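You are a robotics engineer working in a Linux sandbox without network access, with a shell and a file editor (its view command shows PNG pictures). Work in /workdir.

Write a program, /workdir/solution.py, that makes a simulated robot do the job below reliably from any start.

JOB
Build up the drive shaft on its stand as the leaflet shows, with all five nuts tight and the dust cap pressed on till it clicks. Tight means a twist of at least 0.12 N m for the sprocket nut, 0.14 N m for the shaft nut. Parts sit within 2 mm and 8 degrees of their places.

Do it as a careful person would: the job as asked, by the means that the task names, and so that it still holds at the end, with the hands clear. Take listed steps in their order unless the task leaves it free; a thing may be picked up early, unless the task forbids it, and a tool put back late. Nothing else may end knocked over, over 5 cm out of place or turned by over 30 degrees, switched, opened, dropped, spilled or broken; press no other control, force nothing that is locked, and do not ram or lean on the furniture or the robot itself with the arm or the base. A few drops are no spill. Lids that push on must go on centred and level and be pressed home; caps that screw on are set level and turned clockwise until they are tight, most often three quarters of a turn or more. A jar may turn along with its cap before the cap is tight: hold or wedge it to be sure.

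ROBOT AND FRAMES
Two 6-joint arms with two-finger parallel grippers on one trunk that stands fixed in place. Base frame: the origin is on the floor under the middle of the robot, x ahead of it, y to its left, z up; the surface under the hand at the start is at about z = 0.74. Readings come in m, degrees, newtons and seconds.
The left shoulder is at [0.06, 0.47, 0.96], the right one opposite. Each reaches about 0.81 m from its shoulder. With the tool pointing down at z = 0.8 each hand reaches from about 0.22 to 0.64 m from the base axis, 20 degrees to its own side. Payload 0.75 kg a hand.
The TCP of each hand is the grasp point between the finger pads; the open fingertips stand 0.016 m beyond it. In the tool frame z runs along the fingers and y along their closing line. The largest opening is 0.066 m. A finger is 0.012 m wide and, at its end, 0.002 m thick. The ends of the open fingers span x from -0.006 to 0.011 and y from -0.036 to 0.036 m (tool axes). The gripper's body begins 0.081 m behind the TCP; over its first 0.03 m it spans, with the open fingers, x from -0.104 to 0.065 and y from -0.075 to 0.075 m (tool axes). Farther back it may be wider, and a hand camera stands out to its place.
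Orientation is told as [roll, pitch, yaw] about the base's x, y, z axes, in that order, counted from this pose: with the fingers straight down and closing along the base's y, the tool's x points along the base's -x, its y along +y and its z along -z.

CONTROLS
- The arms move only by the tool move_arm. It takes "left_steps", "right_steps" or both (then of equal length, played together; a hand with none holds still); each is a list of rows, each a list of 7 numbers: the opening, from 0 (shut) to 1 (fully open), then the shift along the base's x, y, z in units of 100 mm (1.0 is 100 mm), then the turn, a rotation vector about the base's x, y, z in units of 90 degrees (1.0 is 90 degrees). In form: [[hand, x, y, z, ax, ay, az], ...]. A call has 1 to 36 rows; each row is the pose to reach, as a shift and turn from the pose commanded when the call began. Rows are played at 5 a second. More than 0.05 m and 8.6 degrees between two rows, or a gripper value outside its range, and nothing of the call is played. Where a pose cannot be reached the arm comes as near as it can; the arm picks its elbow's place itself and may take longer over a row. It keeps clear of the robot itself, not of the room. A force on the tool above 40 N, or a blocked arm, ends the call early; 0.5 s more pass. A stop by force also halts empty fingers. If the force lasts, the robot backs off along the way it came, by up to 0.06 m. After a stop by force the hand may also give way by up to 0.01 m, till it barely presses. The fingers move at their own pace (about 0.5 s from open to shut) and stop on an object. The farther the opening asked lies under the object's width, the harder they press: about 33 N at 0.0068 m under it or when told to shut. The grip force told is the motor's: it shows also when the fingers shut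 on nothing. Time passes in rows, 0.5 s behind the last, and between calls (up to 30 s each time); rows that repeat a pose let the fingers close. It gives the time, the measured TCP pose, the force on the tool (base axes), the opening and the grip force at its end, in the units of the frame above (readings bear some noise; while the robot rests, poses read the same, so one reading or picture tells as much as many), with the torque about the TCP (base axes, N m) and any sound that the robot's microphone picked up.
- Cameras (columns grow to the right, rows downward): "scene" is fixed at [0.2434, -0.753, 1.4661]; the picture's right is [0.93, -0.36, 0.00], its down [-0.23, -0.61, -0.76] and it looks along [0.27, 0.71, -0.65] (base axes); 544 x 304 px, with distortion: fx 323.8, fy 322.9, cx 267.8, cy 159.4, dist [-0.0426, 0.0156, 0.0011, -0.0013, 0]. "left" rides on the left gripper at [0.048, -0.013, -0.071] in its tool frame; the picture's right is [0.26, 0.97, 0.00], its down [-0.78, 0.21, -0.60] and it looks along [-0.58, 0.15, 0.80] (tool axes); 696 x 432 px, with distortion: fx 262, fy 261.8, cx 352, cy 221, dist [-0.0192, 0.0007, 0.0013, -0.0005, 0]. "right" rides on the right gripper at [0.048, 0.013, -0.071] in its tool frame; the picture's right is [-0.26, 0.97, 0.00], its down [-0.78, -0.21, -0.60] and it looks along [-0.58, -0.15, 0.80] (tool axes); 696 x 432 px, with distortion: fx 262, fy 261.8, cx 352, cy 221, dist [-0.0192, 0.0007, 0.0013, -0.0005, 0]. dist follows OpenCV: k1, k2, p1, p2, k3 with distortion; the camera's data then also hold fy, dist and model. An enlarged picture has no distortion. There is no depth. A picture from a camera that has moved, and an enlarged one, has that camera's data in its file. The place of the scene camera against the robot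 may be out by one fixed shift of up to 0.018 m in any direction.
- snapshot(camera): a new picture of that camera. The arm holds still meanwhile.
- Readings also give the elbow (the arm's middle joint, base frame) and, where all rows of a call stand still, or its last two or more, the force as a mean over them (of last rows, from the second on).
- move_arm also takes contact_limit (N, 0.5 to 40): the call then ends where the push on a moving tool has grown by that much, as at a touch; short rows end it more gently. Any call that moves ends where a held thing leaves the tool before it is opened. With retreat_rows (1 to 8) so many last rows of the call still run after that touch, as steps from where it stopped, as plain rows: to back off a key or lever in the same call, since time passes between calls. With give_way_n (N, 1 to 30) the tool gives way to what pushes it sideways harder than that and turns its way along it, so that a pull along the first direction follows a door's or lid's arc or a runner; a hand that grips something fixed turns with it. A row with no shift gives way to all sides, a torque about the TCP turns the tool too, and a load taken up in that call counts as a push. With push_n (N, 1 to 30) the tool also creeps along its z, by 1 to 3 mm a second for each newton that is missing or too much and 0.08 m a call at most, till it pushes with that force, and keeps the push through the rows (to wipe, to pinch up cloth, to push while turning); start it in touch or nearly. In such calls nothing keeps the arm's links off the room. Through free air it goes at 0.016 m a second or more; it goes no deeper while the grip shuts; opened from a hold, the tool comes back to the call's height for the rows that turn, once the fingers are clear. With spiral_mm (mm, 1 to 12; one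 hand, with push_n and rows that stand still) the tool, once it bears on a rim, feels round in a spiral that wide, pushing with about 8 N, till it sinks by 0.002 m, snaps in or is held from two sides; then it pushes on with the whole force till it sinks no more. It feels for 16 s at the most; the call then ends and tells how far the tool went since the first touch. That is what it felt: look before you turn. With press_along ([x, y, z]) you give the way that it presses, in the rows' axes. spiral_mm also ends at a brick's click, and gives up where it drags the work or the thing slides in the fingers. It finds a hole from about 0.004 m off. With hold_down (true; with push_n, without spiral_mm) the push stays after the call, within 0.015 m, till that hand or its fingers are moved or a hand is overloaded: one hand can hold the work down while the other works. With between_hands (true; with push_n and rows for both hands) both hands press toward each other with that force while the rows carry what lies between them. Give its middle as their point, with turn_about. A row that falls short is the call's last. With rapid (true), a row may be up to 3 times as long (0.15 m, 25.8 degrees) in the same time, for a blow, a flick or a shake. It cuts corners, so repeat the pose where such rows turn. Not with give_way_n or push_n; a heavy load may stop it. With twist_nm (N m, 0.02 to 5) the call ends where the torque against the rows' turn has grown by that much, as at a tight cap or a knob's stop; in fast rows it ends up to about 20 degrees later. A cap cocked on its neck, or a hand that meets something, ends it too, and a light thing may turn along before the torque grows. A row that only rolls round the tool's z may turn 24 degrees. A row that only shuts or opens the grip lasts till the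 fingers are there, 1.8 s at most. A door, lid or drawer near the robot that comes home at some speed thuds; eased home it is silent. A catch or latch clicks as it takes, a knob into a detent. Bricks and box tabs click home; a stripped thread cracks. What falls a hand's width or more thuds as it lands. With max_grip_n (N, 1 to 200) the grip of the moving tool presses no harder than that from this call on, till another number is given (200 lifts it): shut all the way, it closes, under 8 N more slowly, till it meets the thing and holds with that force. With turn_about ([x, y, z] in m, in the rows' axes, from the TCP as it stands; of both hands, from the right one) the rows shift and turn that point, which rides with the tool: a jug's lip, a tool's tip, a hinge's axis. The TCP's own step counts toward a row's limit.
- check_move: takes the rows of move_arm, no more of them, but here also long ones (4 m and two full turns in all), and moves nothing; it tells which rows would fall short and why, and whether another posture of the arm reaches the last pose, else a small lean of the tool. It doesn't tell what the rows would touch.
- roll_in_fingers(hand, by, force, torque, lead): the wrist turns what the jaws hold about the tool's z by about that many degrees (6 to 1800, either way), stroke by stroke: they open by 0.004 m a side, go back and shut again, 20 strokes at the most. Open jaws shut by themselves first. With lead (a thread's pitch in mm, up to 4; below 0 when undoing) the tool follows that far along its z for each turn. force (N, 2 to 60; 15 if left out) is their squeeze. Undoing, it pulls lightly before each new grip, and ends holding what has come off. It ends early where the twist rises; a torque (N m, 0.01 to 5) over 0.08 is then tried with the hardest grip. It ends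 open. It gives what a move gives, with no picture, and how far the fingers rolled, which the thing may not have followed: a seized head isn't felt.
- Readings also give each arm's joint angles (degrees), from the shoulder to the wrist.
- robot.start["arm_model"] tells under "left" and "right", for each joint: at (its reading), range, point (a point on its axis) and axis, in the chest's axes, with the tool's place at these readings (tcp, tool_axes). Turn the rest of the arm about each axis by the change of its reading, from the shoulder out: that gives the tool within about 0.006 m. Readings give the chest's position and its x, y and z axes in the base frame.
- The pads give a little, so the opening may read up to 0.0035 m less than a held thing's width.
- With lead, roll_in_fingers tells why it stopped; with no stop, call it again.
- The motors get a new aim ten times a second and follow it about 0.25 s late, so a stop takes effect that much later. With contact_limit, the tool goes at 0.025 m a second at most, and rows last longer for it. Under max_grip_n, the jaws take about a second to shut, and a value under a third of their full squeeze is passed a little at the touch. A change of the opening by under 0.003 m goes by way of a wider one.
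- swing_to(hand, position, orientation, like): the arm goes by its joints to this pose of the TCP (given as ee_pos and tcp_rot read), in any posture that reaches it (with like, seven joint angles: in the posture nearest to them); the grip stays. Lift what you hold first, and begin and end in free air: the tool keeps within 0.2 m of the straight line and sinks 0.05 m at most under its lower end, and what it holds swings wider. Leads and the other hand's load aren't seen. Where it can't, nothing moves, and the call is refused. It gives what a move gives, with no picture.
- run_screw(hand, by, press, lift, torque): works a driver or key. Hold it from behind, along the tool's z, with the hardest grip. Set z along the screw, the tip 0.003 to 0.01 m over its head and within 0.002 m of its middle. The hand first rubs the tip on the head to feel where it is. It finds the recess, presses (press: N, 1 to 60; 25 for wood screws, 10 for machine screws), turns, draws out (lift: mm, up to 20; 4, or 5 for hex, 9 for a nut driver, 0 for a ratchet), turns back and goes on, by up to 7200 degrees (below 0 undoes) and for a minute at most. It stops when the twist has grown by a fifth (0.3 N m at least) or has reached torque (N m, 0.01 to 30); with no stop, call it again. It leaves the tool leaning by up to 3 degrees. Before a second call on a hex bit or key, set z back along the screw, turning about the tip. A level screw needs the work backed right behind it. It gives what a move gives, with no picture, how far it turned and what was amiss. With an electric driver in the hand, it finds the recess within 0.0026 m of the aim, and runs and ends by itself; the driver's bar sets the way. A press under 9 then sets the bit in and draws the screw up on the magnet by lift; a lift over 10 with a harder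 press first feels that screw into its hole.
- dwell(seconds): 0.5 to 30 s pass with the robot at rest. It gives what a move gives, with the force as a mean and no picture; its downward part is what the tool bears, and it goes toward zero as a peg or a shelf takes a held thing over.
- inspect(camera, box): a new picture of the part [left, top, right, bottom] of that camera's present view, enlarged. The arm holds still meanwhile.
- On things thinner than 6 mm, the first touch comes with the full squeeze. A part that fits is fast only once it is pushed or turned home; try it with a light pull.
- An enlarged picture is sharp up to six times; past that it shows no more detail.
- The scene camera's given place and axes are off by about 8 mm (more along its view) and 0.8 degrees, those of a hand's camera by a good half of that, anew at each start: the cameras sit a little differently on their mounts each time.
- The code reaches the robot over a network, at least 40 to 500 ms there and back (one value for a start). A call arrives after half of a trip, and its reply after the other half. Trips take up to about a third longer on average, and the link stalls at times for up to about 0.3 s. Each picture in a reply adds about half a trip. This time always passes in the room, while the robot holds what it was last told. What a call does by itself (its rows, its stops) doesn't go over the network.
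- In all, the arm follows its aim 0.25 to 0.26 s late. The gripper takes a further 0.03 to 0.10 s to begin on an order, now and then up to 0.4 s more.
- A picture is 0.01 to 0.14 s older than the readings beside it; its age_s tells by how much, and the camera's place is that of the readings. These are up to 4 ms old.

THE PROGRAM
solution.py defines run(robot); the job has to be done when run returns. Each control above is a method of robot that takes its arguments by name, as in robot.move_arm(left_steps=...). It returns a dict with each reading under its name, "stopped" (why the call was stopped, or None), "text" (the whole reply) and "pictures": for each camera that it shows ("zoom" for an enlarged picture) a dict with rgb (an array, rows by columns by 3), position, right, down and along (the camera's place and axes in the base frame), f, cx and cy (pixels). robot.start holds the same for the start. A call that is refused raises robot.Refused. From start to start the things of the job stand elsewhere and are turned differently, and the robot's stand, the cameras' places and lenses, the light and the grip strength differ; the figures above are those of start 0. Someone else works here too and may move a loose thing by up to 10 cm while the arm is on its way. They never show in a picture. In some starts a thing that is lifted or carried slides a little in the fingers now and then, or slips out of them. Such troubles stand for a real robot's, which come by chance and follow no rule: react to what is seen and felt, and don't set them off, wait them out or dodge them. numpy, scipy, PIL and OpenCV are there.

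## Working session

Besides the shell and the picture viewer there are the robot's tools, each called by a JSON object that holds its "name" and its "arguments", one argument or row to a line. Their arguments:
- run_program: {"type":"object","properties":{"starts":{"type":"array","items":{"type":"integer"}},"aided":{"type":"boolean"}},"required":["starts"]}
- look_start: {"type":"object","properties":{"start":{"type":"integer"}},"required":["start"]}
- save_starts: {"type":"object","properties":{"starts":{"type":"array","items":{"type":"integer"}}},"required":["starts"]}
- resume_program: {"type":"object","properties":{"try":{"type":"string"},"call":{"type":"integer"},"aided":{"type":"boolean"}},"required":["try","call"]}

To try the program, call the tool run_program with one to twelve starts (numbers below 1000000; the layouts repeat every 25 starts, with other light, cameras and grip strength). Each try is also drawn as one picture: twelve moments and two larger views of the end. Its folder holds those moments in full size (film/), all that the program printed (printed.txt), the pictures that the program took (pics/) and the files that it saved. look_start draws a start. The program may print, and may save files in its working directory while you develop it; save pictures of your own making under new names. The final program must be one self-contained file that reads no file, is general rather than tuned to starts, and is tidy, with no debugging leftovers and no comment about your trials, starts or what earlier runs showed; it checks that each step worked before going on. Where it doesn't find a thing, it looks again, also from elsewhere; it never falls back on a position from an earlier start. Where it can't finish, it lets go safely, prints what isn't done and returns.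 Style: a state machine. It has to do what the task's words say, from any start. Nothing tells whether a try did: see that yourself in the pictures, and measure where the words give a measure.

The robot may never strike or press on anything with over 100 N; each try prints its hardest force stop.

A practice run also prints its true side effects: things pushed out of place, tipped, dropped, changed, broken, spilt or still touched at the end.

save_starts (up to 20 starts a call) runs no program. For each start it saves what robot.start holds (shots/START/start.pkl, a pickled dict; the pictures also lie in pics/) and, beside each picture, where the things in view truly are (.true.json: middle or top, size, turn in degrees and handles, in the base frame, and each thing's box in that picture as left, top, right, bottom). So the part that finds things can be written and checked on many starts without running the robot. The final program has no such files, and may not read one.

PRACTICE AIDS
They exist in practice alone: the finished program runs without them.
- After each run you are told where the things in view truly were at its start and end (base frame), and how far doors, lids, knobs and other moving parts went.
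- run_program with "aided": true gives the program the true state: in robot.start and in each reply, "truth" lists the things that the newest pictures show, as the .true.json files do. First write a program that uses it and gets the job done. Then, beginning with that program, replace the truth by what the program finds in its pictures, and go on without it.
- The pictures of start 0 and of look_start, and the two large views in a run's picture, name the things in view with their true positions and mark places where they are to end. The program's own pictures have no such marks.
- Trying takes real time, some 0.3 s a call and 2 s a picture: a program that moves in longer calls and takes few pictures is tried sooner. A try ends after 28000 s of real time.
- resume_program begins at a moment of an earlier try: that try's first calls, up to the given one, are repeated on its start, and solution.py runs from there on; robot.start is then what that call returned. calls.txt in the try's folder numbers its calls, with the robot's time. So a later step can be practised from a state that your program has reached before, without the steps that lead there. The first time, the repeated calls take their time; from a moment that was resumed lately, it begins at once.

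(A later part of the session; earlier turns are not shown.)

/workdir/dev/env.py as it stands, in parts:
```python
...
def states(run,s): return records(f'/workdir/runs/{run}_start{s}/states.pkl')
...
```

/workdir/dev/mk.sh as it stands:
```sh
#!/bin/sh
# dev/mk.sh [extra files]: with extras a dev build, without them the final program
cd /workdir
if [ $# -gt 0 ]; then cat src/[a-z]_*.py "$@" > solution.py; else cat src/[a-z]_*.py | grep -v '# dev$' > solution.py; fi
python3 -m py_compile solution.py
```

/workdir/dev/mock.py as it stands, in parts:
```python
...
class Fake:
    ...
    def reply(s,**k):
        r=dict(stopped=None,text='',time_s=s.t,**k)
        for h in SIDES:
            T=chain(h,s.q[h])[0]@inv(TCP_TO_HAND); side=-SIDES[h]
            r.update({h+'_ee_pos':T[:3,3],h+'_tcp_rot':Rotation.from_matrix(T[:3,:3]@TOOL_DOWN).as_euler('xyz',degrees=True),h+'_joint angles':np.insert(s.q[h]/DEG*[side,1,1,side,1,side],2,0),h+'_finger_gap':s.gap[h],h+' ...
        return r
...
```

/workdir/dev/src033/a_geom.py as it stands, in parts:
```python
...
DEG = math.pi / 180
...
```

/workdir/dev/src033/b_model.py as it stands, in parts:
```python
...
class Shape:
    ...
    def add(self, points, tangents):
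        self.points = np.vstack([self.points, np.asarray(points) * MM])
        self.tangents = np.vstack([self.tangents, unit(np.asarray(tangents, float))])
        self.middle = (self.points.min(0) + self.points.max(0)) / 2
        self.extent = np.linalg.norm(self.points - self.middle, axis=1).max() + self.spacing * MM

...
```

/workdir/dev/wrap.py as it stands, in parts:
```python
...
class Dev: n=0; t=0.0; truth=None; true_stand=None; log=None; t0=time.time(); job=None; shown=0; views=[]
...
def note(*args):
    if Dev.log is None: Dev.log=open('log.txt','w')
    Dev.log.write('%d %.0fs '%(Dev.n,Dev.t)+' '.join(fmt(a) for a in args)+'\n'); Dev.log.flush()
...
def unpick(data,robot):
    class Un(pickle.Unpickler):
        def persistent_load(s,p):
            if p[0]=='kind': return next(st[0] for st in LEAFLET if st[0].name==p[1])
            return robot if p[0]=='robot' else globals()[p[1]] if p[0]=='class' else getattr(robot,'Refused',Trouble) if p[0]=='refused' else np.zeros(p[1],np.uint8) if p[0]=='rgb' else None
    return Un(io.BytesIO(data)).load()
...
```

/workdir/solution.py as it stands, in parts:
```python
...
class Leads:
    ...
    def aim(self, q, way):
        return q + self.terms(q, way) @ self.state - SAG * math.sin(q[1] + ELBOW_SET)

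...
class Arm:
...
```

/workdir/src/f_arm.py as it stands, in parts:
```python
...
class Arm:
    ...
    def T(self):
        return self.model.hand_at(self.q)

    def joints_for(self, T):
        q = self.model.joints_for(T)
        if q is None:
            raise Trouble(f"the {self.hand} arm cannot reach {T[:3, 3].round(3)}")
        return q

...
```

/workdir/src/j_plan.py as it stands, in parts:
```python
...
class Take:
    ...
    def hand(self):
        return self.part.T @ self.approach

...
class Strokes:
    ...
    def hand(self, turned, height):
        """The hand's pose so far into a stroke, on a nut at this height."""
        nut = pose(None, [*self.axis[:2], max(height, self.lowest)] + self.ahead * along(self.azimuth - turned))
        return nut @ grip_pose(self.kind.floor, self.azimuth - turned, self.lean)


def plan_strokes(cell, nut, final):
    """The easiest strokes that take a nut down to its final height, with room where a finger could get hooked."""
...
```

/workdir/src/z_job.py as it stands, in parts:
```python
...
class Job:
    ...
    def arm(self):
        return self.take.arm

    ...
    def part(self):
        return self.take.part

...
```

```bash
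cd /workdir && cat > dev/t23.py <<'E'
exec(open('/workdir/dev/env.py').read())
import time
for s in range(100,112):
    out=[]
    seen=set()
    for r in states('035',s):
        if r[1]=='screw':
            j=unpick(r[4],None); Dev.job=j
            if j.done in seen: continue
            seen.add(j.done)
            t=time.time()
            c,st=plan_strokes(j.cell,j.part,j.seat.final)
            q3=min(st.arm.joints_for(st.hand(t_,max(st.lowest+st.hop,j.part.T[2,3])))[2] for t_ in np.linspace(0,st.span,7))/DEG
            out.append(f"{j.done}:{st.arm.hand[0]} c{c:.1f} l{st.lean/DEG:.0f} sp{st.span/DEG:.0f} lift{(st.lowest-j.seat.final)*1e3:.0f} ah{st.ahead*1e3:.0f} hop{st.hop*1e3:.0f} q3 {q3:.0f}")
    print(s,' | '.join(out),flush=True)
E
OMP_NUM_THREADS=1 python3 dev/t23.py
```

```text
100 10:l c4.9 l35 sp60 lift6 ah5 hop9 q3 42 | 11:l c1.7 l35 sp120 lift4 ah2 hop0 q3 48 | 12:l c2.1 l25 sp60 lift4 ah2 hop0 q3 56 | 13:r c2.3 l30 sp60 lift4 ah2 hop0 q3 53 | 15:l c3.0 l30 sp60 lift0 ah2 hop9 q3 50
101 
102 
103 10:r c3.7 l30 sp60 lift6 ah5 hop9 q3 45 | 11:r c1.4 l30 sp120 lift4 ah2 hop0 q3 50 | 12:l c2.4 l35 sp60 lift4 ah2 hop0 q3 56 | 13:r c1.5 l30 sp120 lift4 ah2 hop0 q3 49 | 15:r c2.4 l25 sp60 lift0 ah2 hop9 q3 52
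104 10:r c3.8 l30 sp60 lift6 ah5 hop9 q3 45 | 11:r c1.3 l30 sp120 lift4 ah2 hop0 q3 54 | 12:l c2.4 l35 sp60 lift4 ah2 hop0 q3 54 | 13:r c1.5 l30 sp120 lift4 ah2 hop0 q3 48 | 15:r c2.4 l25 sp60 lift0 ah2 hop9 q3 52
105 10:l c5.0 l35 sp60 lift6 ah5 hop9 q3 42 | 11:l c1.6 l35 sp120 lift4 ah2 hop0 q3 49 | 12:l c2.1 l25 sp60 lift4 ah2 hop0 q3 57 | 13:r c2.2 l30 sp60 lift4 ah2 hop0 q3 54 | 15:l c2.9 l30 sp60 lift0 ah2 hop9 q3 52
106 10:l c4.8 l35 sp60 lift6 ah5 hop9 q3 42 | 11:r c1.4 l30 sp120 lift4 ah2 hop0 q3 51 | 12:l c1.6 l35 sp120 lift4 ah2 hop0 q3 51 | 13:r c2.1 l25 sp60 lift4 ah2 hop0 q3 58 | 15:l c2.5 l30 sp60 lift0 ah2 hop9 q3 50
107 10:l c5.2 l35 sp60 lift6 ah5 hop9 q3 40 | 11:l c1.6 l35 sp120 lift4 ah2 hop0 q3 49 | 12:l c2.1 l25 sp60 lift4 ah2 hop0 q3 55 | 13:r c3.8 l45 sp60 lift4 ah2 hop0 q3 41 | 15:l c2.9 l30 sp60 lift0 ah2 hop9 q3 51
108 10:l c3.6 l30 sp60 lift6 ah5 hop0 q3 42 | 11:l c1.2 l25 sp120 lift4 ah2 hop0 q3 54 | 12:l c1.8 l35 sp120 lift4 ah2 hop0 q3 45 | 13:l c3.9 l25 sp60 lift4 ah5 hop9 q3 40 | 15:l c2.3 l25 sp60 lift0 ah2 hop9 q3 55
109 
110 10:l c5.1 l35 sp60 lift6 ah5 hop9 q3 40 | 11:l c1.8 l35 sp120 lift4 ah2 hop0 q3 47 | 12:l c1.9 l35 sp120 lift4 ah2 hop0 q3 46 | 13:r c2.2 l30 sp60 lift4 ah2 hop0 q3 57 | 15:l c3.0 l30 sp60 lift0 ah2 hop9 q3 50
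111 10:l c5.6 l35 sp60 lift6 ah5 hop9 q3 35 | 11:l c1.9 l39 sp120 lift4 ah2 hop0 q3 47 | 12:l c2.2 l25 sp60 lift4 ah2 hop0 q3 53 | 13:r c2.3 l30 sp60 lift4 ah2 hop0 q3 53 | 15:l c3.3 l30 sp60 lift0 ah2 hop9 q3 46
```

```bash
cd /workdir && for s in 100 103 104 105 106 107 108 110 111; do echo $s $(grep -h " wrench " runs/035_start$s/log.txt | cut -d' ' -f4- | tr '\n' '|'); done
```

```text
100 left 30.00 60.00 4.00 2.00 11.98|left 35.00 120.00 4.00 2.00 11.98|left 25.00 60.00 4.00 2.00 11.98|right 30.00 60.00 4.00 2.00 12.02|left 30.00 60.00 0.00 2.00 14.17|
103 right 30.00 60.00 6.00 5.00 10.75|right 30.00 120.00 4.00 2.00 10.67|left 35.00 60.00 4.00 2.00 10.65|right 30.00 120.00 4.00 2.00 10.70|right 25.00 60.00 0.00 2.00 12.82|
104 right 30.00 60.00 6.00 5.00 12.01|right 30.00 120.00 4.00 2.00 12.01|left 35.00 60.00 4.00 2.00 12.02|right 30.00 120.00 4.00 2.00 12.04|right 25.00 60.00 0.00 2.00 14.11|
105 left 30.00 60.00 4.00 2.00 11.21|left 35.00 120.00 4.00 2.00 11.21|left 25.00 60.00 4.00 2.00 11.21|right 30.00 60.00 4.00 2.00 11.04|left 30.00 60.00 0.00 2.00 13.23|
106 left 30.00 60.00 4.00 2.00 11.35|left 30.00 60.00 6.00 5.00 11.35|right 30.00 120.00 4.00 2.00 11.43|left 35.00 120.00 4.00 2.00 11.35|right 25.00 60.00 4.00 2.00 11.37|left 30.00 60.00 0.00 2.00 13.19|
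107 left 35.00 60.00 6.00 5.00 11.85|left 35.00 120.00 4.00 2.00 11.93|left 25.00 60.00 4.00 2.00 11.92|right 45.00 60.00 4.00 2.00 11.87|left 30.00 60.00 0.00 2.00 13.84|
108 left 30.00 60.00 6.00 5.00 12.01|left 25.00 120.00 4.00 2.00 12.05|left 35.00 120.00 4.00 2.00 12.04|left 25.00 60.00 4.00 5.00 12.04|left 30.00 120.00 0.00 2.00 14.08|
110 left 30.00 60.00 4.00 2.00 12.17|left 35.00 120.00 4.00 2.00 12.05|left 35.00 120.00 4.00 2.00 12.05|right 30.00 60.00 4.00 2.00 12.05|left 30.00 60.00 0.00 2.00 14.10|left 25.00 60.00 0.00 2.00 14.10|
111 left 35.00 60.00 6.00 5.00 12.08|left 39.00 120.00 4.00 2.00 12.08|left 25.00 60.00 4.00 2.00 12.08|right 30.00 60.00 4.00 2.00 12.05|left 30.00 60.00 0.00 2.00 14.07|
```

```bash
cd /workdir && dev/mk.sh dev/wrap.py && export OMP_NUM_THREADS=1 && (python3 dev/mock.py 25 > /tmp/mk25.txt 2>&1 & python3 dev/mock.py 30 > /tmp/mk30.txt 2>&1; wait); tail -3 /tmp/mk25.txt /tmp/mk30.txt; grep -h "TROUBLE\|CRASH" /tmp/mock25/log.txt /tmp/mock30/log.txt | head; cat dev/p34.py; cat dev/wrap.py
```

```text
def run(robot):
    robot=Spy(robot)
    Dev.n,name,_,Dev.true_stand,data=[r for r in records('/workdir/runs/033_start75/states.pkl') if r[1]=='screw'][0]
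    job=unpick(data,robot); Dev.job=job; cell=job.cell
    w=Wrench(cell,job.part,job.seat.final); arm=w.arm
    def tell(tag):
        r=robot.snapshot(camera='scene')
        print(tag,[(t['name'][:9],t['centre'],t['yaw'],t['tilt']) for t in Dev.truth if t['name'] in ('chain sprocket','brake disc') or t['centre'][2]>.9],(arm.T[:3,3]*1e3).round(1),arm.gap,arm.force)
        robot.snapshot(camera='left')
    arm.note(robot.start); arm.way=np.zeros(6); arm.aim=arm.leads.aim(arm.q,arm.way); arm.opening=w.shut/FULL_OPENING
    job.part.T[2,3]=job.seat.final; w.at=w.span
    print('miss',difference(arm.T,w.hand(w.at))*U)
    tell('start')
    arm.set_gap(w.wide); tell('open')
    for to in (40,20,0):
        arm.cycle([(arm.joints_for(w.hand(to*DEG)),w.wide)]*2); w.at=to*DEG; print('miss',difference(arm.T,w.hand(w.at))*U); tell(to)


# ---- dev hooks
import pickle, time, os, io, traceback, resource
np.set_printoptions(precision=1,suppress=True,linewidth=200)
U=np.array([1e3,1e3,1e3,57.3,57.3,57.3])
class Dev: n=0; t=0.0; truth=None; true_stand=None; log=None; t0=time.time(); job=None; shown=0; views=[]
def fmt(a):
    if isinstance(a,(float,np.floating)): return '%.2f'%a
    if isinstance(a,np.ndarray): return '['+' '.join('%.1f'%x for x in a.ravel())+']'
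    return str(a)
def note(*args):
    if Dev.log is None: Dev.log=open('log.txt','w')
    Dev.log.write('%d %.0fs '%(Dev.n,Dev.t)+' '.join(fmt(a) for a in args)+'\n'); Dev.log.flush()
class Spy:
    def __init__(s,robot): s.r=robot; s.start=robot.start; s.Refused=robot.Refused; s.see(robot.start)
    def see(s,r):
        Dev.t=r.get('time_s',Dev.t); t=r.get('truth')
        if t is not None: Dev.truth=t['things'] if isinstance(t,dict) else t
    def __getattr__(s,name):
        def call(**k):
            Dev.n+=1
            r=getattr(s.r,name)(**k); s.see(r)
            if r.get('heard'): note('HEARD',r['heard'])
            if r.get('stopped'): note('STOPPED',r['stopped'])
            return r
        return call
def judge(cell,kind,T):
    if not Dev.truth or Dev.true_stand is None: return ''
    c=(T@kind.middle)[:3,3]-cell.board[:3,3]+Dev.true_stand
    ts=[t for t in Dev.truth if t['name']==kind.name]
    if not ts: return 'no-truth'
    t=min(ts,key=lambda t:norm(np.array(t['centre'])-c)); tilt=math.acos(min(1,abs(T[2,2])))/DEG
    yaw='' if not kind.period or t['tilt']>45 else ' yaw%+.0f'%(wrap(heading(T[:,0])-(t['yaw']+(90 if 'hub' in kind.name or 'nut' in kind.name else 0))*DEG,kind.period)/DEG)
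    return 'err'+fmt((c-t['centre'])*1e3)+' tilt %.0f/%d'%(tilt,t['tilt'])+yaw
def pack(v,**k):
    p={x:y for x,y in v.picture.items() if x!='rgb'}
    return dict(hand=v.arm.hand,q=v.q,T=v.frame.T,mount=v.offset,gap=v.arm.gap,pic=p,n=Dev.n,**k)
def show(tag,view,kind,T,score):
    c=Dev.job.cell
    with open('views.pkl','ab') as f: pickle.dump(pack(view,tag=tag,kind=kind.name,found=T,score=score,stand=c.stand.T,board=c.board,held=view.arm.held and c.parts.index(view.arm.held),hold=view.arm.hold,parts=[(p.kind.name,p.T,p.mounted) for p in c.parts],truth=Dev.truth),f)
    if score<0.45 and Dev.shown<40:
        Dev.shown+=1; im=view.rgb.copy(); b=Body(kind.shape,Frame(T))
        for p in visible_edges(view,b,[b])[1]: cv2.circle(im,tuple(int(round(x*16)) for x in p),14,(255,0,255),-1,cv2.LINE_AA,4)
        cv2.imwrite('o_%04d_%s.jpg'%(Dev.n,tag),im[...,::-1])
class Pick(pickle.Pickler):
    def persistent_id(s,o):
        if isinstance(o,Spy): return ('robot',)
        if isinstance(o,Kind): return ('kind',o.name)
        if isinstance(o,type) and globals().get(o.__name__) is o: return ('class',o.__name__)
        if isinstance(o,type) and o.__name__=='Refused': return ('refused',)
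        if isinstance(o,BaseException): return ('none',)
        if isinstance(o,np.ndarray) and o.ndim==3 and o.dtype==np.uint8: return ('rgb',o.shape)
def unpick(data,robot):
    class Un(pickle.Unpickler):
        def persistent_load(s,p):
            if p[0]=='kind': return next(st[0] for st in LEAFLET if st[0].name==p[1])
            return robot if p[0]=='robot' else globals()[p[1]] if p[0]=='class' else getattr(robot,'Refused',Trouble) if p[0]=='refused' else np.zeros(p[1],np.uint8) if p[0]=='rgb' else None
    return Un(io.BytesIO(data)).load()
def records(path):
    out=[]
    with open(path,'rb') as f:
        while f.peek(1): out.append(pickle.load(f))
    return out
def enter(job,state):
    Dev.job=job
    if Dev.t>LIMIT: raise RuntimeError('dev time limit')
    note('==',state.__name__,job.done,'real %.0f cpu %.0f rss %d'%(time.time()-Dev.t0,time.process_time(),resource.getrusage(0).ru_maxrss//1024))
    if state.__name__ in ('plan','pick','carry','screw','align','check','mount','preview'):
        known=job.seat and job.seat.known
        if job.seat: job.seat.known={}
        b=io.BytesIO(); Pick(b).dump(job)
        if job.seat: job.seat.known=known
        with open('states.pkl','ab') as f: pickle.dump((Dev.n,state.__name__,job.done,Dev.true_stand,b.getvalue()),f)
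def blame(trouble):
    note('TROUBLE',type(trouble).__name__,trouble,'@',' '.join('%s:%d'%(f.name,f.lineno) for f in traceback.extract_tb(trouble.__traceback__)[1:]))
RESUME=None; UNTIL=None; LIMIT=2500
def run(robot):
    robot=Spy(robot)
    try:
        if RESUME:
            Dev.n,name,_,Dev.true_stand,data=[r for r in records(RESUME[0]+'/states.pkl') if r[:2]==RESUME[1:]][0]
            job=unpick(data,robot); job.calibrate=getattr(job,name)
        else:
            w=[t['centre'] for t in Dev.truth or [] if 'washer' in t['name']]
            Dev.true_stand=np.array([w[0][0]+.16,w[0][1]+.17,.751]) if w else None
            job=Job(robot)
        if UNTIL:
            plan=job.plan; job.plan=functools.wraps(plan)(lambda: None if job.done>=UNTIL else plan()); Pick.persistent_id=(lambda old: lambda s,o: ('none',) if getattr(o,'__wrapped__',None) else old(s,o))(Pick.persistent_id)
        job.run()
    except Exception:
        note('CRASH',traceback.format_exc()); print('CRASH',traceback.format_exc()[-400:])
    note('END real %.0f cpu %.0f'%(time.time()-Dev.t0,time.process_time()))tail: option used in invalid context -- 3
```

```bash
cd /workdir && grep -n "TROUBLE" runs/035_start101/log.txt | head -3; awk '$1>=395 && $1<=440' runs/035_start101/log.txt | cut -c1-220 | head -60
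```

```text
327:379 622s TROUBLE Stopped the right arm was stopped: stopped in row 2 (right hand): the force on the tool passed its limit at 40 N (the readings are from after the stop); the commanded pose is now the measured one @ align:2695 bring_over:2327 descend:922 move:916 follow:892 send:870
335:386 632s TROUBLE Trouble the chain sprocket is not seen on its seat @ check:2726 measure_mounted:2428
339:388 634s TROUBLE Trouble the chain sprocket is not seen on its seat @ check:2726 measure_mounted:2428
396 646s mounted 0.12 [-1.3 -0.0 -12.4 -0.6 -0.4 0.1] 152.82 err[-0.3 8.2 -0.7] tilt 2/1 yaw+1
396 646s TROUBLE Trouble the chain sprocket is not seen on its seat @ check:2726 measure_mounted:2428
396 646s == recover 9 real 1885 cpu 80 rss 330
396 646s == check 9 real 1885 cpu 80 rss 330
396 646s TROUBLE Lost the chain sprocket is not where it was @ check:2717
396 646s == recover 9 real 1885 cpu 80 rss 330
396 646s == plan 9 real 1885 cpu 80 rss 330
396 646s == search 9 real 1885 cpu 80 rss 330
405 658s == plan 9 real 1902 cpu 81 rss 330
405 658s == search 9 real 1902 cpu 81 rss 330
432 694s == plan 9 real 1971 cpu 83 rss 330
432 694s == search 9 real 1971 cpu 83 rss 330
```

```bash
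cd /workdir && for f in /tmp/mk25.txt /tmp/mk30.txt; do tail -n 3 $f; done; sed -n 296,336p runs/035_start101/log.txt | cut -c1-250; sed -n 360,382p runs/035_start101/calls.txt | cut -c1-200
```

```text
The drive shaft is built up, its five nuts are tight and the dust cap has clicked home.
The drive shaft is built up, its five nuts are tight and the dust cap has clicked home.
342 574s == carry 8 real 1751 cpu 76 rss 330
342 574s carry 1.17
343 578s == align 8 real 1757 cpu 76 rss 330
344 578s hold 0.47 [0.0 0.0 0.1 -0.1 0.0 -0.0] 27.10 err[0.9 -0.3 -0.1] tilt 0/0 yaw-0
345 580s free [2.2 -0.7 3.3 -0.1 -0.2 -0.6]
348 583s free [-0.3 -0.3 -0.4 -0.1 0.0 -0.1]
348 583s == mount 8 real 1767 cpu 76 rss 330
349 584s lower 0 4.13 9.13 12.10 14.03 [-1.4 -0.1] [0.6 0.7 0.9]
350 586s lower 0 -7.97 6.50 8.49 5.54 [-1.6 -0.4] [-3.2 -5.8 -0.6]
351 588s lower 0 -16.46 8.04 5.63 -0.09 [-1.1 -0.3] [-0.7 -1.4 3.7]
353 591s == check 8 real 1791 cpu 76 rss 330
354 591s mounted 0.51 [-0.1 -0.3 -0.7 -0.1 0.2 1.9] 131.31 err[-0.1 -0.3 -0.7] tilt 0/0 yaw-0
354 591s == advance 8 real 1793 cpu 77 rss 330
354 591s == plan 9 real 1793 cpu 77 rss 330
354 591s plan chain sprocket 1.90 right 50.00 [595.3 -238.7 758.5] None
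354 591s == preview 9 real 1793 cpu 77 rss 330
356 593s stack 0.52 [0.1 -0.6 -0.3] 0.02
356 593s == approach 9 real 1796 cpu 77 rss 330
358 598s seen 0.52 [-0.4 1.0 0.0 0.0 0.0 0.0] err[0.8 -0.1 0.5] tilt 0/0 yaw-0
358 598s == pick 9 real 1802 cpu 78 rss 330
359 600s over [-1.4 0.2 0.5 -0.1 0.5 -0.1]
360 601s down [1.3 -0.1 2.1 0.0 -0.2 0.1] [-9.9 -1.4 3.5]
366 606s settled [1.5 0.5 1.5 0.1 -0.1 0.3]
367 608s closed 44.40 29.10 [0.9 0.8 1.4 0.1 -0.0 0.5]
369 609s hold 0.56 [0.9 -0.2 -1.7 1.3 0.4 0.9] 44.40 err[0.9 -0.4 1.2] tilt 2/1 yaw+0
369 609s == carry 9 real 1831 cpu 78 rss 330
369 609s carry 1.26
370 614s == align 9 real 1838 cpu 78 rss 330
371 614s hold 0.61 [0.2 0.0 -0.2 0.0 0.1 0.1] 44.40 err[-0.1 0.1 0.6] tilt 0/0 yaw+0
372 616s free [-0.5 -0.2 -7.9 -0.4 0.5 -0.4]
379 622s STOPPED stopped in row 2 (right hand): the force on the tool passed its limit at 40 N (the readings are from after the stop); the commanded pose is now the measured one
379 622s TROUBLE Stopped the right arm was stopped: stopped in row 2 (right hand): the force on the tool passed its limit at 40 N (the readings are from after the stop); the commanded pose is now the measured one @ align:2695 bring_over:2327 descend:
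379 622s == recover 9 real 1851 cpu 78 rss 330
380 624s lift 0.04 [6.6 10.2 -5.3]
381 625s lift 5.05 [-1.0 -1.2 -5.9]
382 627s lift -0.73 [0.7 2.0 -6.9]
383 629s lift -2.59 [2.6 4.4 -6.0]
385 632s == check 9 real 1865 cpu 78 rss 330
386 632s mounted 0.14 [0.1 0.7 -17.6 2.4 -4.3 0.4] 147.61 err[0.6 8.6 -5.9] tilt 4/1 yaw+1
386 632s TROUBLE Trouble the chain sprocket is not seen on its seat @ check:2726 measure_mounted:2428
386 632s == recover 9 real 1867 cpu 79 rss 330
360 601.0 s move_arm
361 601.8 s move_arm
362 602.8 s move_arm
363 603.6 s move_arm
364 604.4 s move_arm
365 605.3 s move_arm
366 606.3 s move_arm
367 607.5 s move_arm
368 609.3 s move_arm
369 609.3 s inspect
370 614.1 s move_arm
371 614.1 s inspect
372 615.5 s move_arm
373 616.5 s move_arm
374 617.5 s move_arm
375 618.2 s move_arm
376 619.1 s move_arm
377 620.0 s move_arm
378 620.8 s move_arm
379 621.6 s move_arm
380 623.6 s move_arm
381 625.4 s move_arm
382 627.4 s move_arm
```

```bash
cd /workdir && cat > dev/p36.py <<'E'

RESUME=('/workdir/runs/035_start101',370,'align'); UNTIL=10; LIMIT=800
_send=Arm.send
def send(self,aims,rapid=False):
    before=self.aim.copy()
    try: _send(self,aims,rapid)
    finally:
        note('send',self.hand,len(aims),'aim',np.array2string(self.aim/DEG,precision=2),'q',np.array2string(self.q/DEG,precision=2),'way',self.way,'T',self.T[:3,3]*1e3,'F',self.force,'M',np.array2string(self.torque,precision=2),'st',self.leads.state[:3]*1e3,np.array2string(self.leads.state[6:]/DEG,precision=2))
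        if Dev.n<385: note('text',self.reply['text'][-260:].replace('\n',' | ') if self.reply['stopped'] else '')
Arm.send=send
E
dev/mk.sh dev/wrap.py dev/p36.py && tail -n 12 solution.py | cut -c1-100
```

```text
        note('CRASH',traceback.format_exc()); print('CRASH',traceback.format_exc()[-400:])
    note('END real %.0f cpu %.0f'%(time.time()-Dev.t0,time.process_time()))

RESUME=('/workdir/runs/035_start101',370,'align'); UNTIL=10; LIMIT=800
_send=Arm.send
def send(self,aims,rapid=False):
    before=self.aim.copy()
    try: _send(self,aims,rapid)
    finally:
        note('send',self.hand,len(aims),'aim',np.array2string(self.aim/DEG,precision=2),'q',np.array
        if Dev.n<385: note('text',self.reply['text'][-260:].replace('\n',' | ') if self.reply['stopp
Arm.send=send
```

{"name": "resume_program", "arguments": {
  "try": "035_start101",
  "call": 370,
  "aided": true
}}

```text
start 101: the program ran to its end; ended at 775 s after 100 calls; force stops 16, the hardest at 40 N; side effects: none; picture: runs/036_start101/film.png
truly, at the start (base frame, m): ball bearing middle [0.644, 0.163, 0.752], turned 20.0 degrees; short spacer middle [0.638, 0.247, 0.752], turned -53.0 degrees; red disc hub middle [0.545, 0.261, 0.762], turned -66.0 degrees; brake disc middle [0.584, 0.44, 0.758], turned 42.0 degrees; clamp plate middle [0.283, 0.149, 0.754], turned -166.0 degrees; long spacer middle [0.319, 0.237, 0.762], turned 161.0 degrees; ball bearing middle [0.338, 0.345, 0.757], turned -149.0 degrees; short spacer middle [0.446, 0.25, 0.757], turned 123.0 degrees; blue sprocket hub middle [0.607, -0.052, 0.762], turned 102.0 degrees; chain sprocket middle [0.591, -0.239, 0.758], turned 54.0 degrees; shaft washer middle [0.34, -0.059, 0.76],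 turned -99.0 degrees; sprocket nut middle [0.641, 0.06, 0.752], turned 99.0 degrees; sprocket nut middle [0.379, 0.11, 0.763], turned -96.0 degrees; sprocket nut middle [0.447, -0.129, 0.763], turned -73.0 degrees; sprocket nut middle [0.389, 0.012, 0.763], turned 102.0 degrees; shaft nut middle [0.283, -0.149, 0.751], turned 35.0 degrees
truly, at the end (base frame, m): short spacer middle [0.5, 0.111, 0.877], turned -154.0 degrees; red disc hub middle [0.5, 0.111, 0.814], turned -90.0 degrees; brake disc middle [0.499, 0.112, 0.817], turned -90.0 degrees; ball bearing middle [0.499, 0.111, 0.865], turned 111.0 degrees; short spacer middle [0.5, 0.111, 0.797], turned 82.0 degrees; blue sprocket hub middle [0.5, 0.111, 0.894], turned 91.0 degrees; chain sprocket middle [0.36, -0.148, 0.758], turned 74.0 degrees; shaft washer middle [0.34, -0.059, 0.76], turned -99.0 degrees; sprocket nut middle [0.309, 0.012, 0.763], turned -6.0 degrees; sprocket nut middle [0.379, 0.11, 0.763], turned -96.0 degrees; sprocket nut middle [0.447, -0.129, 0.763], turned -73.0 degrees; sprocket nut middle [0.389, 0.012, 0.763], turned 102.0 degrees; shaft nut middle [0.282, -0.149, 0.751], turned 35.0 degrees; dust cap middle [0.47, -0.088, 0.762], turned 76.0 degrees
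Trouble in clearing the left arm: the left arm was stopped: stopped in row 3 (left hand): the force on the tool passed its limit at 40 N (the readings are from after the stop); the commanded pose is now the measured one.
Trouble in clearing the left arm: the left arm was stopped: stopped in row 3 (left hand): the force on the tool passed its limit at 40 N (the readings are from after the stop); the commanded pose is now the measured one.
Stopped, as the left arm was stopped: stopped in row 5 (left hand): the force on the tool passed its limit at 40 N (the readings are from after the stop); the commanded pose is now the measured one. Not done: chain sprocket, sprocket nut, sprocket nut, sprocket nut, sprocket nut, shaft washer, shaft nut, dust cap.
```

```bash
cd /workdir; grep -v " text $" runs/036_start101/log.txt | cut -c1-290 | head -60
```

```text
370 614s == align 9 real 984 cpu 1 rss 100
371 614s hold 0.62 [0.2 0.0 -0.2 0.0 0.1 0.1] 44.40 err[-0.0 0.2 0.5] tilt 0/0 yaw+0
372 616s send right 3 aim [ 56.76  51.81  38.44 -20.78  39.4   27.87] q [ 56.63  54.38  38.64 -18.7   39.74  26.04] way [-0.5 -1.0 1.0 -1.0 -1.0 1.0] T [504.9 114.4 931.8] F [11.3 18.3 -3.8] M [-0.19  0.15 -0.07] st [1.6 0.4 -4.3] [ 0.15  0.92  0.49  0.09  0.19  0.11 -0.04 -0.21 -0.45  0.0
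372 616s free [-0.2 0.1 -6.7 -0.5 0.3 -0.2]
373 616s send right 2 aim [ 56.68  51.5   38.05 -20.56  39.61  27.57] q [ 56.54  54.26  39.1  -18.73  39.28  25.95] way [-1.0 -1.0 0.5 1.0 -0.5 -1.0] T [505.5 113.9 930.8] F [4.8 7.8 -7.9] M [ 0.12 -0.1   0.04] st [1.6 0.1 -4.3] [ 0.15  0.95  0.48  0.09  0.19  0.11 -0.04 -0.57 -0.42  0.03 
374 617s send right 2 aim [ 56.98  51.08  38.35 -20.52  39.72  27.56] q [ 56.52  54.28  39.27 -18.77  39.75  26.08] way [1.0 -1.0 0.2 1.0 1.0 -1.0] T [505.1 112.1 927.9] F [4.5 8.1 -7.8] M [ 0.03 -0.07  0.  ] st [1.4 -0.1 -4.2] [ 0.14  0.97  0.49  0.09  0.19  0.11 -0.02 -0.76 -0.41  0.03 -
375 618s send right 1 aim [ 57.    50.7   38.68 -20.52  39.07  27.53] q [ 56.51  54.15  39.49 -18.42  38.89  25.68] way [1.0 -1.0 0.1 1.0 -1.0 -1.0] T [505.0 114.2 930.0] F [12.9 20.8 -6.1] M [-0.2   0.09 -0.08] st [1.1 -0.1 -4.1] [ 0.15  0.98  0.49  0.09  0.19  0.11 -0.   -0.91 -0.42  0.0
376 619s send right 1 aim [ 56.92  50.35  38.92 -20.67  39.38  27.72] q [ 56.52  54.09  39.73 -18.46  39.05  25.69] way [0.5 -1.0 0.1 -1.0 1.0 1.0] T [504.5 113.3 928.5] F [11.9 19.9 -7.8] M [ 0.09 -0.1   0.06] st [0.8 -0.5 -3.7] [ 0.15  0.98  0.5   0.09  0.18  0.11 -0.   -1.08 -0.42  0.02
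377 620s send right 1 aim [ 56.89  49.98  39.25 -20.76  38.85  27.82] q [ 56.51  54.06  40.02 -18.59  38.58  26.03] way [0.2 -1.0 0.0 -1.0 -1.0 1.0] T [504.8 113.6 927.8] F [18.1 29.1 -6.0] M [-0.14  0.14 -0.06] st [0.6 -0.7 -3.3] [ 0.15  0.99  0.5   0.09  0.18  0.11 -0.   -1.23 -0.44  0.0
378 621s send right 2 aim [ 57.03  49.29  39.62 -20.84  39.29  27.54] q [ 56.54  53.93  40.62 -19.02  38.67  26.11] way [1.0 -1.0 0.0 -1.0 1.0 -1.0] T [504.2 111.7 924.8] F [19.3 29.9 -9.7] M [ 0.09 -0.1   0.02] st [0.0 -1.4 1.1] [ 0.15  0.99  0.5   0.09  0.18  0.11 -0.   -1.32 -0.46  0.02
379 622s send right 3 aim [ 56.97  51.91  41.96 -21.74  36.36  29.06] q [ 56.54  53.83  42.48 -19.42  36.32  27.02] way [0.5 1.0 1.0 -1.0 -1.0 1.0] T [503.8 112.7 917.6] F [8.6 14.0 -4.3] M [-0.15  0.17 -0.04] st [-0.2 -0.8 4.3] [ 0.15  0.99  0.5   0.09  0.19  0.1  -0.   -1.45 -0.49  0.02 
379 622s free [-1.3 -1.6 0.2 -0.3 0.3 0.0]
380 623s send right 1 aim [ 56.91  51.88  41.93 -21.88  35.81  29.19] q [ 56.54  53.79  42.54 -19.31  36.17  26.74] way [0.2 1.0 0.5 -1.0 -1.0 1.0] T [503.6 113.1 918.0] F [3.5 6.6 -4.2] M [-0.17  0.09 -0.01] st [0.4 0.1 4.6] [ 0.15  1.01  0.5   0.09  0.19  0.11 -0.01 -1.45 -0.52  0.02 -0.
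381 624s send right 2 aim [ 56.71  51.95  41.91 -21.98  35.51  29.35] q [ 56.53  53.74  42.61 -19.74  35.37  27.12] way [-1.0 1.0 0.2 -1.0 -1.0 1.0] T [505.0 114.4 920.5] F [6.4 12.7 -2.9] M [-0.18  0.14 -0.05] st [0.7 0.5 4.1] [ 0.15  1.02  0.51  0.09  0.19  0.11 -0.01 -1.41 -0.52  0.02 -
382 625s send right 1 aim [ 56.8   52.05  41.8  -22.03  35.9   29.54] q [ 56.53  53.74  42.81 -20.56  35.38  28.22] way [-0.5 1.0 0.1 -0.5 1.0 1.0] T [506.0 113.0 919.2] F [4.2 5.4 -5.1] M [ 0.15 -0.02  0.05] st [0.8 0.5 3.9] [ 0.15  1.02  0.5   0.09  0.19  0.11 -0.01 -1.38 -0.52  0.02 -0.
383 626s send right 2 aim [ 57.04  52.08  41.83 -21.98  35.43  29.4 ] q [ 56.52  53.62  43.   -20.32  35.13  28.08] way [1.0 1.0 0.1 1.0 -1.0 -1.0] T [505.6 113.5 919.9] F [6.6 9.4 -4.0] M [-0.15  0.14 -0.08] st [0.8 0.6 3.8] [ 0.15  1.02  0.5   0.09  0.19  0.11 -0.01 -1.35 -0.51  0.02 -0.
384 627s send right 1 aim [ 57.05  52.12  41.85 -21.87  35.75  29.23] q [ 56.56  53.69  43.03 -20.2   35.21  27.85] way [1.0 1.0 0.0 1.0 1.0 -1.0] T [504.9 113.6 918.4] F [2.8 5.0 -4.7] M [ 0.02 -0.07 -0.05] st [0.7 0.9 3.6] [ 0.15  1.02  0.5   0.09  0.19  0.11 -0.   -1.32 -0.5   0.01 -0.0
384 627s == mount 9 real 1010 cpu 1 rss 126
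385 629s send right 7 aim [ 56.95  53.    42.29 -22.07  34.86  29.58] q [ 56.56  53.62  43.33 -20.13  34.95  27.58] way [0.5 1.0 1.0 -0.5 -1.0 1.0] T [504.5 113.6 917.6] F [1.2 0.5 -1.9] M [-0.12  0.15 -0.07] st [0.7 1.1 3.5] [ 0.15  1.02  0.5   0.09  0.19  0.11 -0.   -1.3  -0.5   0.01 -0.
385 629s lower 0 5.53 10.53 0.77 19.76 [-1.0 -1.3] [1.2 0.5 -1.9]
386 631s send right 7 aim [ 55.91  52.11  44.03 -17.47  33.03  23.4 ] q [ 55.62  53.46  44.54 -15.3   32.9   21.51] way [-1.0 1.0 1.0 -1.0 -1.0 1.0] T [505.7 113.5 913.2] F [7.7 12.9 -1.0] M [-0.1   0.23 -0.05] st [0.7 1.1 3.5] [ 0.15  1.02  0.5   0.09  0.19  0.11 -0.   -1.3  -0.5   0.01 -
386 631s lower 1 4.76 9.76 4.36 15.40 [0.4 -1.4] [7.7 12.9 -1.0]
387 633s send right 7 aim [ 56.22  52.16  44.14 -17.53  32.97  23.48] q [ 55.72  53.38  44.77 -15.09  32.92  21.3 ] way [1.0 1.0 1.0 -1.0 -0.5 1.0] T [504.0 114.0 912.3] F [8.8 12.8 -2.8] M [-0.06  0.07  0.01] st [0.7 1.1 3.5] [ 0.15  1.02  0.5   0.09  0.19  0.11 -0.   -1.3  -0.5   0.01 -0
387 633s lower 1 0.40 6.50 0.91 14.49 [-1.4 -1.0] [8.8 12.8 -2.8]
388 635s send right 7 aim [ 57.71  53.85  41.01 -26.32  36.52  35.27] q [ 57.27  53.75  42.48 -24.06  36.53  33.38] way [1.0 1.0 1.0 -1.0 -1.0 1.0] T [504.4 112.9 921.2] F [-5.8 -10.0 -1.8] M [-0.07  0.1  -0.03] st [0.7 1.1 3.5] [ 0.15  1.02  0.5   0.09  0.19  0.11 -0.   -1.3  -0.5   0.01 
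388 635s lower 2 -0.51 6.50 -8.89 23.38 [-1.3 -1.8] [-5.8 -10.0 -1.8]
389 637s send right 6 aim [ 55.2   52.05  44.14 -12.29  32.3   16.66] q [ 54.88  53.51  44.51 -10.02  32.25  14.76] way [-1.0 1.0 1.0 -1.0 -1.0 1.0] T [505.5 115.1 913.1] F [7.6 12.0 -0.2] M [-0.06  0.16 -0.01] st [0.7 1.1 3.5] [ 0.15  1.02  0.5   0.09  0.19  0.11 -0.   -1.3  -0.5   0.01 -
389 637s lower 3 8.38 13.38 8.11 15.27 [0.3 0.0] [7.6 12.0 -0.2]
390 639s send right 7 aim [ 55.51  52.11  44.26 -12.33  32.11  16.71] q [55.04 53.44 44.56 -9.75 32.54 14.32] way [1.0 1.0 1.0 -1.0 -1.0 1.0] T [503.1 115.9 912.7] F [2.4 3.7 -3.0] M [-0.06  0.01  0.  ] st [0.7 1.1 3.5] [ 0.15  1.02  0.5   0.09  0.19  0.11 -0.   -1.3  -0.5   0.01 -0.09 -0.
390 639s lower 3 0.27 6.50 0.43 14.83 [-2.1 0.8] [2.4 3.7 -3.0]
391 641s send right 6 aim [ 58.6   55.48  37.74 -29.65  39.56  39.98] q [ 58.23  54.79  39.84 -28.18  38.67  38.92] way [1.0 1.0 1.0 -1.0 -1.0 1.0] T [504.7 115.9 926.9] F [1.6 2.9 0.7] M [-0.17  0.11 -0.09] st [0.7 1.1 3.5] [ 0.15  1.02  0.5   0.09  0.19  0.11 -0.   -1.3  -0.5   0.01 -0.0
391 641s lower 4 -0.17 6.50 -14.19 29.02 [-1.1 1.3] [1.6 2.9 0.7]
391 641s TROUBLE Caught the chain sprocket sticks on its way down @ mount:2717 lower:2360
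391 641s == recover 9 real 1047 cpu 1 rss 126
392 643s send right 7 aim [ 58.61  51.88  34.93 -28.12  42.05  38.09] q [ 58.23  54.8   37.15 -26.42  41.16  36.74] way [0.5 -0.5 -1.0 1.0 1.0 -1.0] T [504.2 117.0 940.3] F [5.3 9.4 -7.9] M [ 0.   -0.06  0.01] st [0.7 1.1 3.5] [ 0.15  1.02  0.5   0.09  0.19  0.11 -0.   -1.3  -0.5   0.01 -0
392 643s lift 13.44 [5.3 9.4 -7.9]
392 643s == carry 9 real 1050 cpu 1 rss 126
392 643s carry 1.25
393 644s send right 3 aim [ 56.71  50.36  33.62 -18.96  43.17  25.57] q [ 56.34  54.97  35.2  -17.6   42.76  24.46] way [-1.0 -1.0 -1.0 1.0 1.0 -1.0] T [507.9 113.3 942.9] F [10.6 17.4 -10.4] M [ 0.11 -0.1   0.03] st [0.7 1.1 3.5] [ 0.15  1.02  0.5   0.09  0.19  0.11 -0.   -1.3  -0.5   0.0
393 644s == align 9 real 1052 cpu 1 rss 126
394 644s hold 0.61 [0.1 0.0 0.0 0.3 0.6 0.5] 44.40 err[-0.4 0.1 -0.1] tilt 1/1 yaw+0
395 645s STOPPED stopped in row 2 (right hand): the force on the tool passed its limit at 40 N (the readings are from after the stop); the commanded pose is now the measured one
395 645s send right 2 aim [ 56.49  54.29  38.1  -17.79  40.52  24.64] q [ 56.44  54.65  38.2  -17.64  40.5   24.51] way [0.0 0.0 0.0 0.0 0.0 0.0] T [504.7 113.3 929.1] F [-7.2 -12.0 -4.6] M [ 0.12 -0.08  0.08] st [-0.1 1.1 3.6] [ 0.15  1.03  0.5   0.09  0.19  0.11  0.13 -2.08 -0.55  0.04 -
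395 645s TROUBLE Stopped the right arm was stopped: stopped in row 2 (right hand): the force on the tool passed its limit at 40 N (the readings are from after the stop); the commanded pose is now the measured one @ align:2710 bring_over:2337 descend:929 move:923 follow:899 send:2938 send:8
395 645s == recover 9 real 1054 cpu 1 rss 128
396 647s send right 7 aim [ 56.92  50.27  33.54 -18.24  43.69  24.6 ] q [ 56.67  55.14  30.92 -17.05  45.04  23.57] way [0.0 -1.0 -1.0 1.0 1.0 -1.0] T [506.8 119.1 968.6] F [11.7 16.2 -5.6] M [0.   0.03 0.03] st [-0.1 1.1 3.6] [ 0.15  1.03  0.5   0.09  0.19  0.11  0.13 -2.08 -0.55  0.04 -0
396 647s lift 39.44 [11.7 16.2 -5.6]
396 647s == carry 9 real 1057 cpu 1 rss 128
396 647s carry 1.07
397 648s send right 2 aim [ 56.81  48.65  36.66 -19.2   40.99  25.57] q [ 56.63  53.84  33.15 -18.05  42.71  24.7 ] way [-1.0 -1.0 1.0 -1.0 -1.0 1.0] T [508.6 118.9 974.4] F [16.2 25.9 -3.9] M [-0.13  0.12 -0.07] st [-0.1 1.1 3.6] [ 0.15  1.03  0.5   0.09  0.19  0.11  0.13 -2.08 -0.55  0.0
397 648s == align 9 real 1060 cpu 1 rss 128
398 648s hold 0.61 [-0.0 0.0 0.0 -0.0 -0.0 -0.0] 44.40 err[-0.2 -0.2 0.5] tilt 2/2 yaw+0
399 650s send right 5 aim [ 56.72  48.29  41.83 -19.63  36.62  26.19] q [ 56.65  53.35  40.06 -18.7   37.14  25.45] way [-0.5 -1.0 1.0 -1.0 -1.0 1.0] T [504.9 118.3 940.7] F [18.9 32.4 -6.7] M [-0.13  0.1  -0.07] st [-1.5 -0.1 -5.8] [ 0.15  1.03  0.5   0.09  0.19  0.11  0.13 -2.07 -0.55  0
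399 650s free [-0.2 4.0 2.2 0.7 -0.7 0.3]
400 651s send right 2 aim [ 56.55  48.21  41.52 -19.2   38.07  25.84] q [ 56.63  53.32  40.35 -18.48  38.56  25.23] way [-1.0 -1.0 0.5 1.0 1.0 -1.0] T [503.0 114.2 934.7] F [11.0 18.5 -10.4] M [ 0.09 -0.18  0.03] st [-1.7 -3.4 -6.4] [ 0.15  1.03  0.51  0.09  0.19  0.11  0.13 -2.02 -0.52  0
401 652s send right 1 aim [ 56.44  48.03  41.73 -19.18  37.36  26.1 ] q [ 56.61  53.23  40.44 -18.45  38.21  25.31] way [-1.0 -1.0 0.2 1.0 -1.0 1.0] T [503.4 114.8 936.0] F [17.3 27.1 -9.1] M [-0.15  0.12 -0.07] st [-0.6 -3.8 -6.3] [ 0.15  1.03  0.51  0.09  0.19  0.11  0.13 -2.04 -0.53  0.
402 653s send right 1 aim [ 56.37  47.94  41.8  -19.25  37.21  26.13] q [ 56.45  53.31  40.21 -18.5   38.05  25.33] way [-1.0 -1.0 0.1 0.5 -1.0 1.0] T [505.6 114.4 937.3] F [16.9 26.3 -8.0] M [-0.19  0.1  -0.06] st [-0.0 -4.2 -6.0] [ 0.15  1.03  0.51  0.09  0.18  0.11  0.12 -2.06 -0.53  0.
403 654s send right 4 aim [ 56.46  50.69  44.86 -20.66  33.99  27.7 ] q [ 56.42  53.09  43.39 -20.23  34.83  27.16] way [-0.5 1.0 1.0 -1.0 -1.0 1.0] T [506.3 112.9 924.3] F [8.3 13.2 -3.2] M [-0.16  0.15 -0.06] st [-0.2 -4.3 -5.8] [ 0.15  1.03  0.51  0.09  0.18  0.11  0.12 -2.08 -0.53  0.0
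403 654s descend 6.85 [8.3 13.2 -3.2]
404 656s send right 3 aim [ 56.66  51.08  43.72 -20.22  33.93  27.32] q [ 56.37  52.83  43.64 -19.7   33.78  26.97] way [1.0 1.0 -1.0 1.0 -1.0 -1.0] T [506.3 115.2 928.2] F [6.3 10.0 -3.9] M [-0.18  0.11 -0.1 ] st [-0.3 -3.9 -7.2] [ 0.15  1.07  0.52  0.09  0.19  0.11  0.13 -1.91 -0.53  0.0
```

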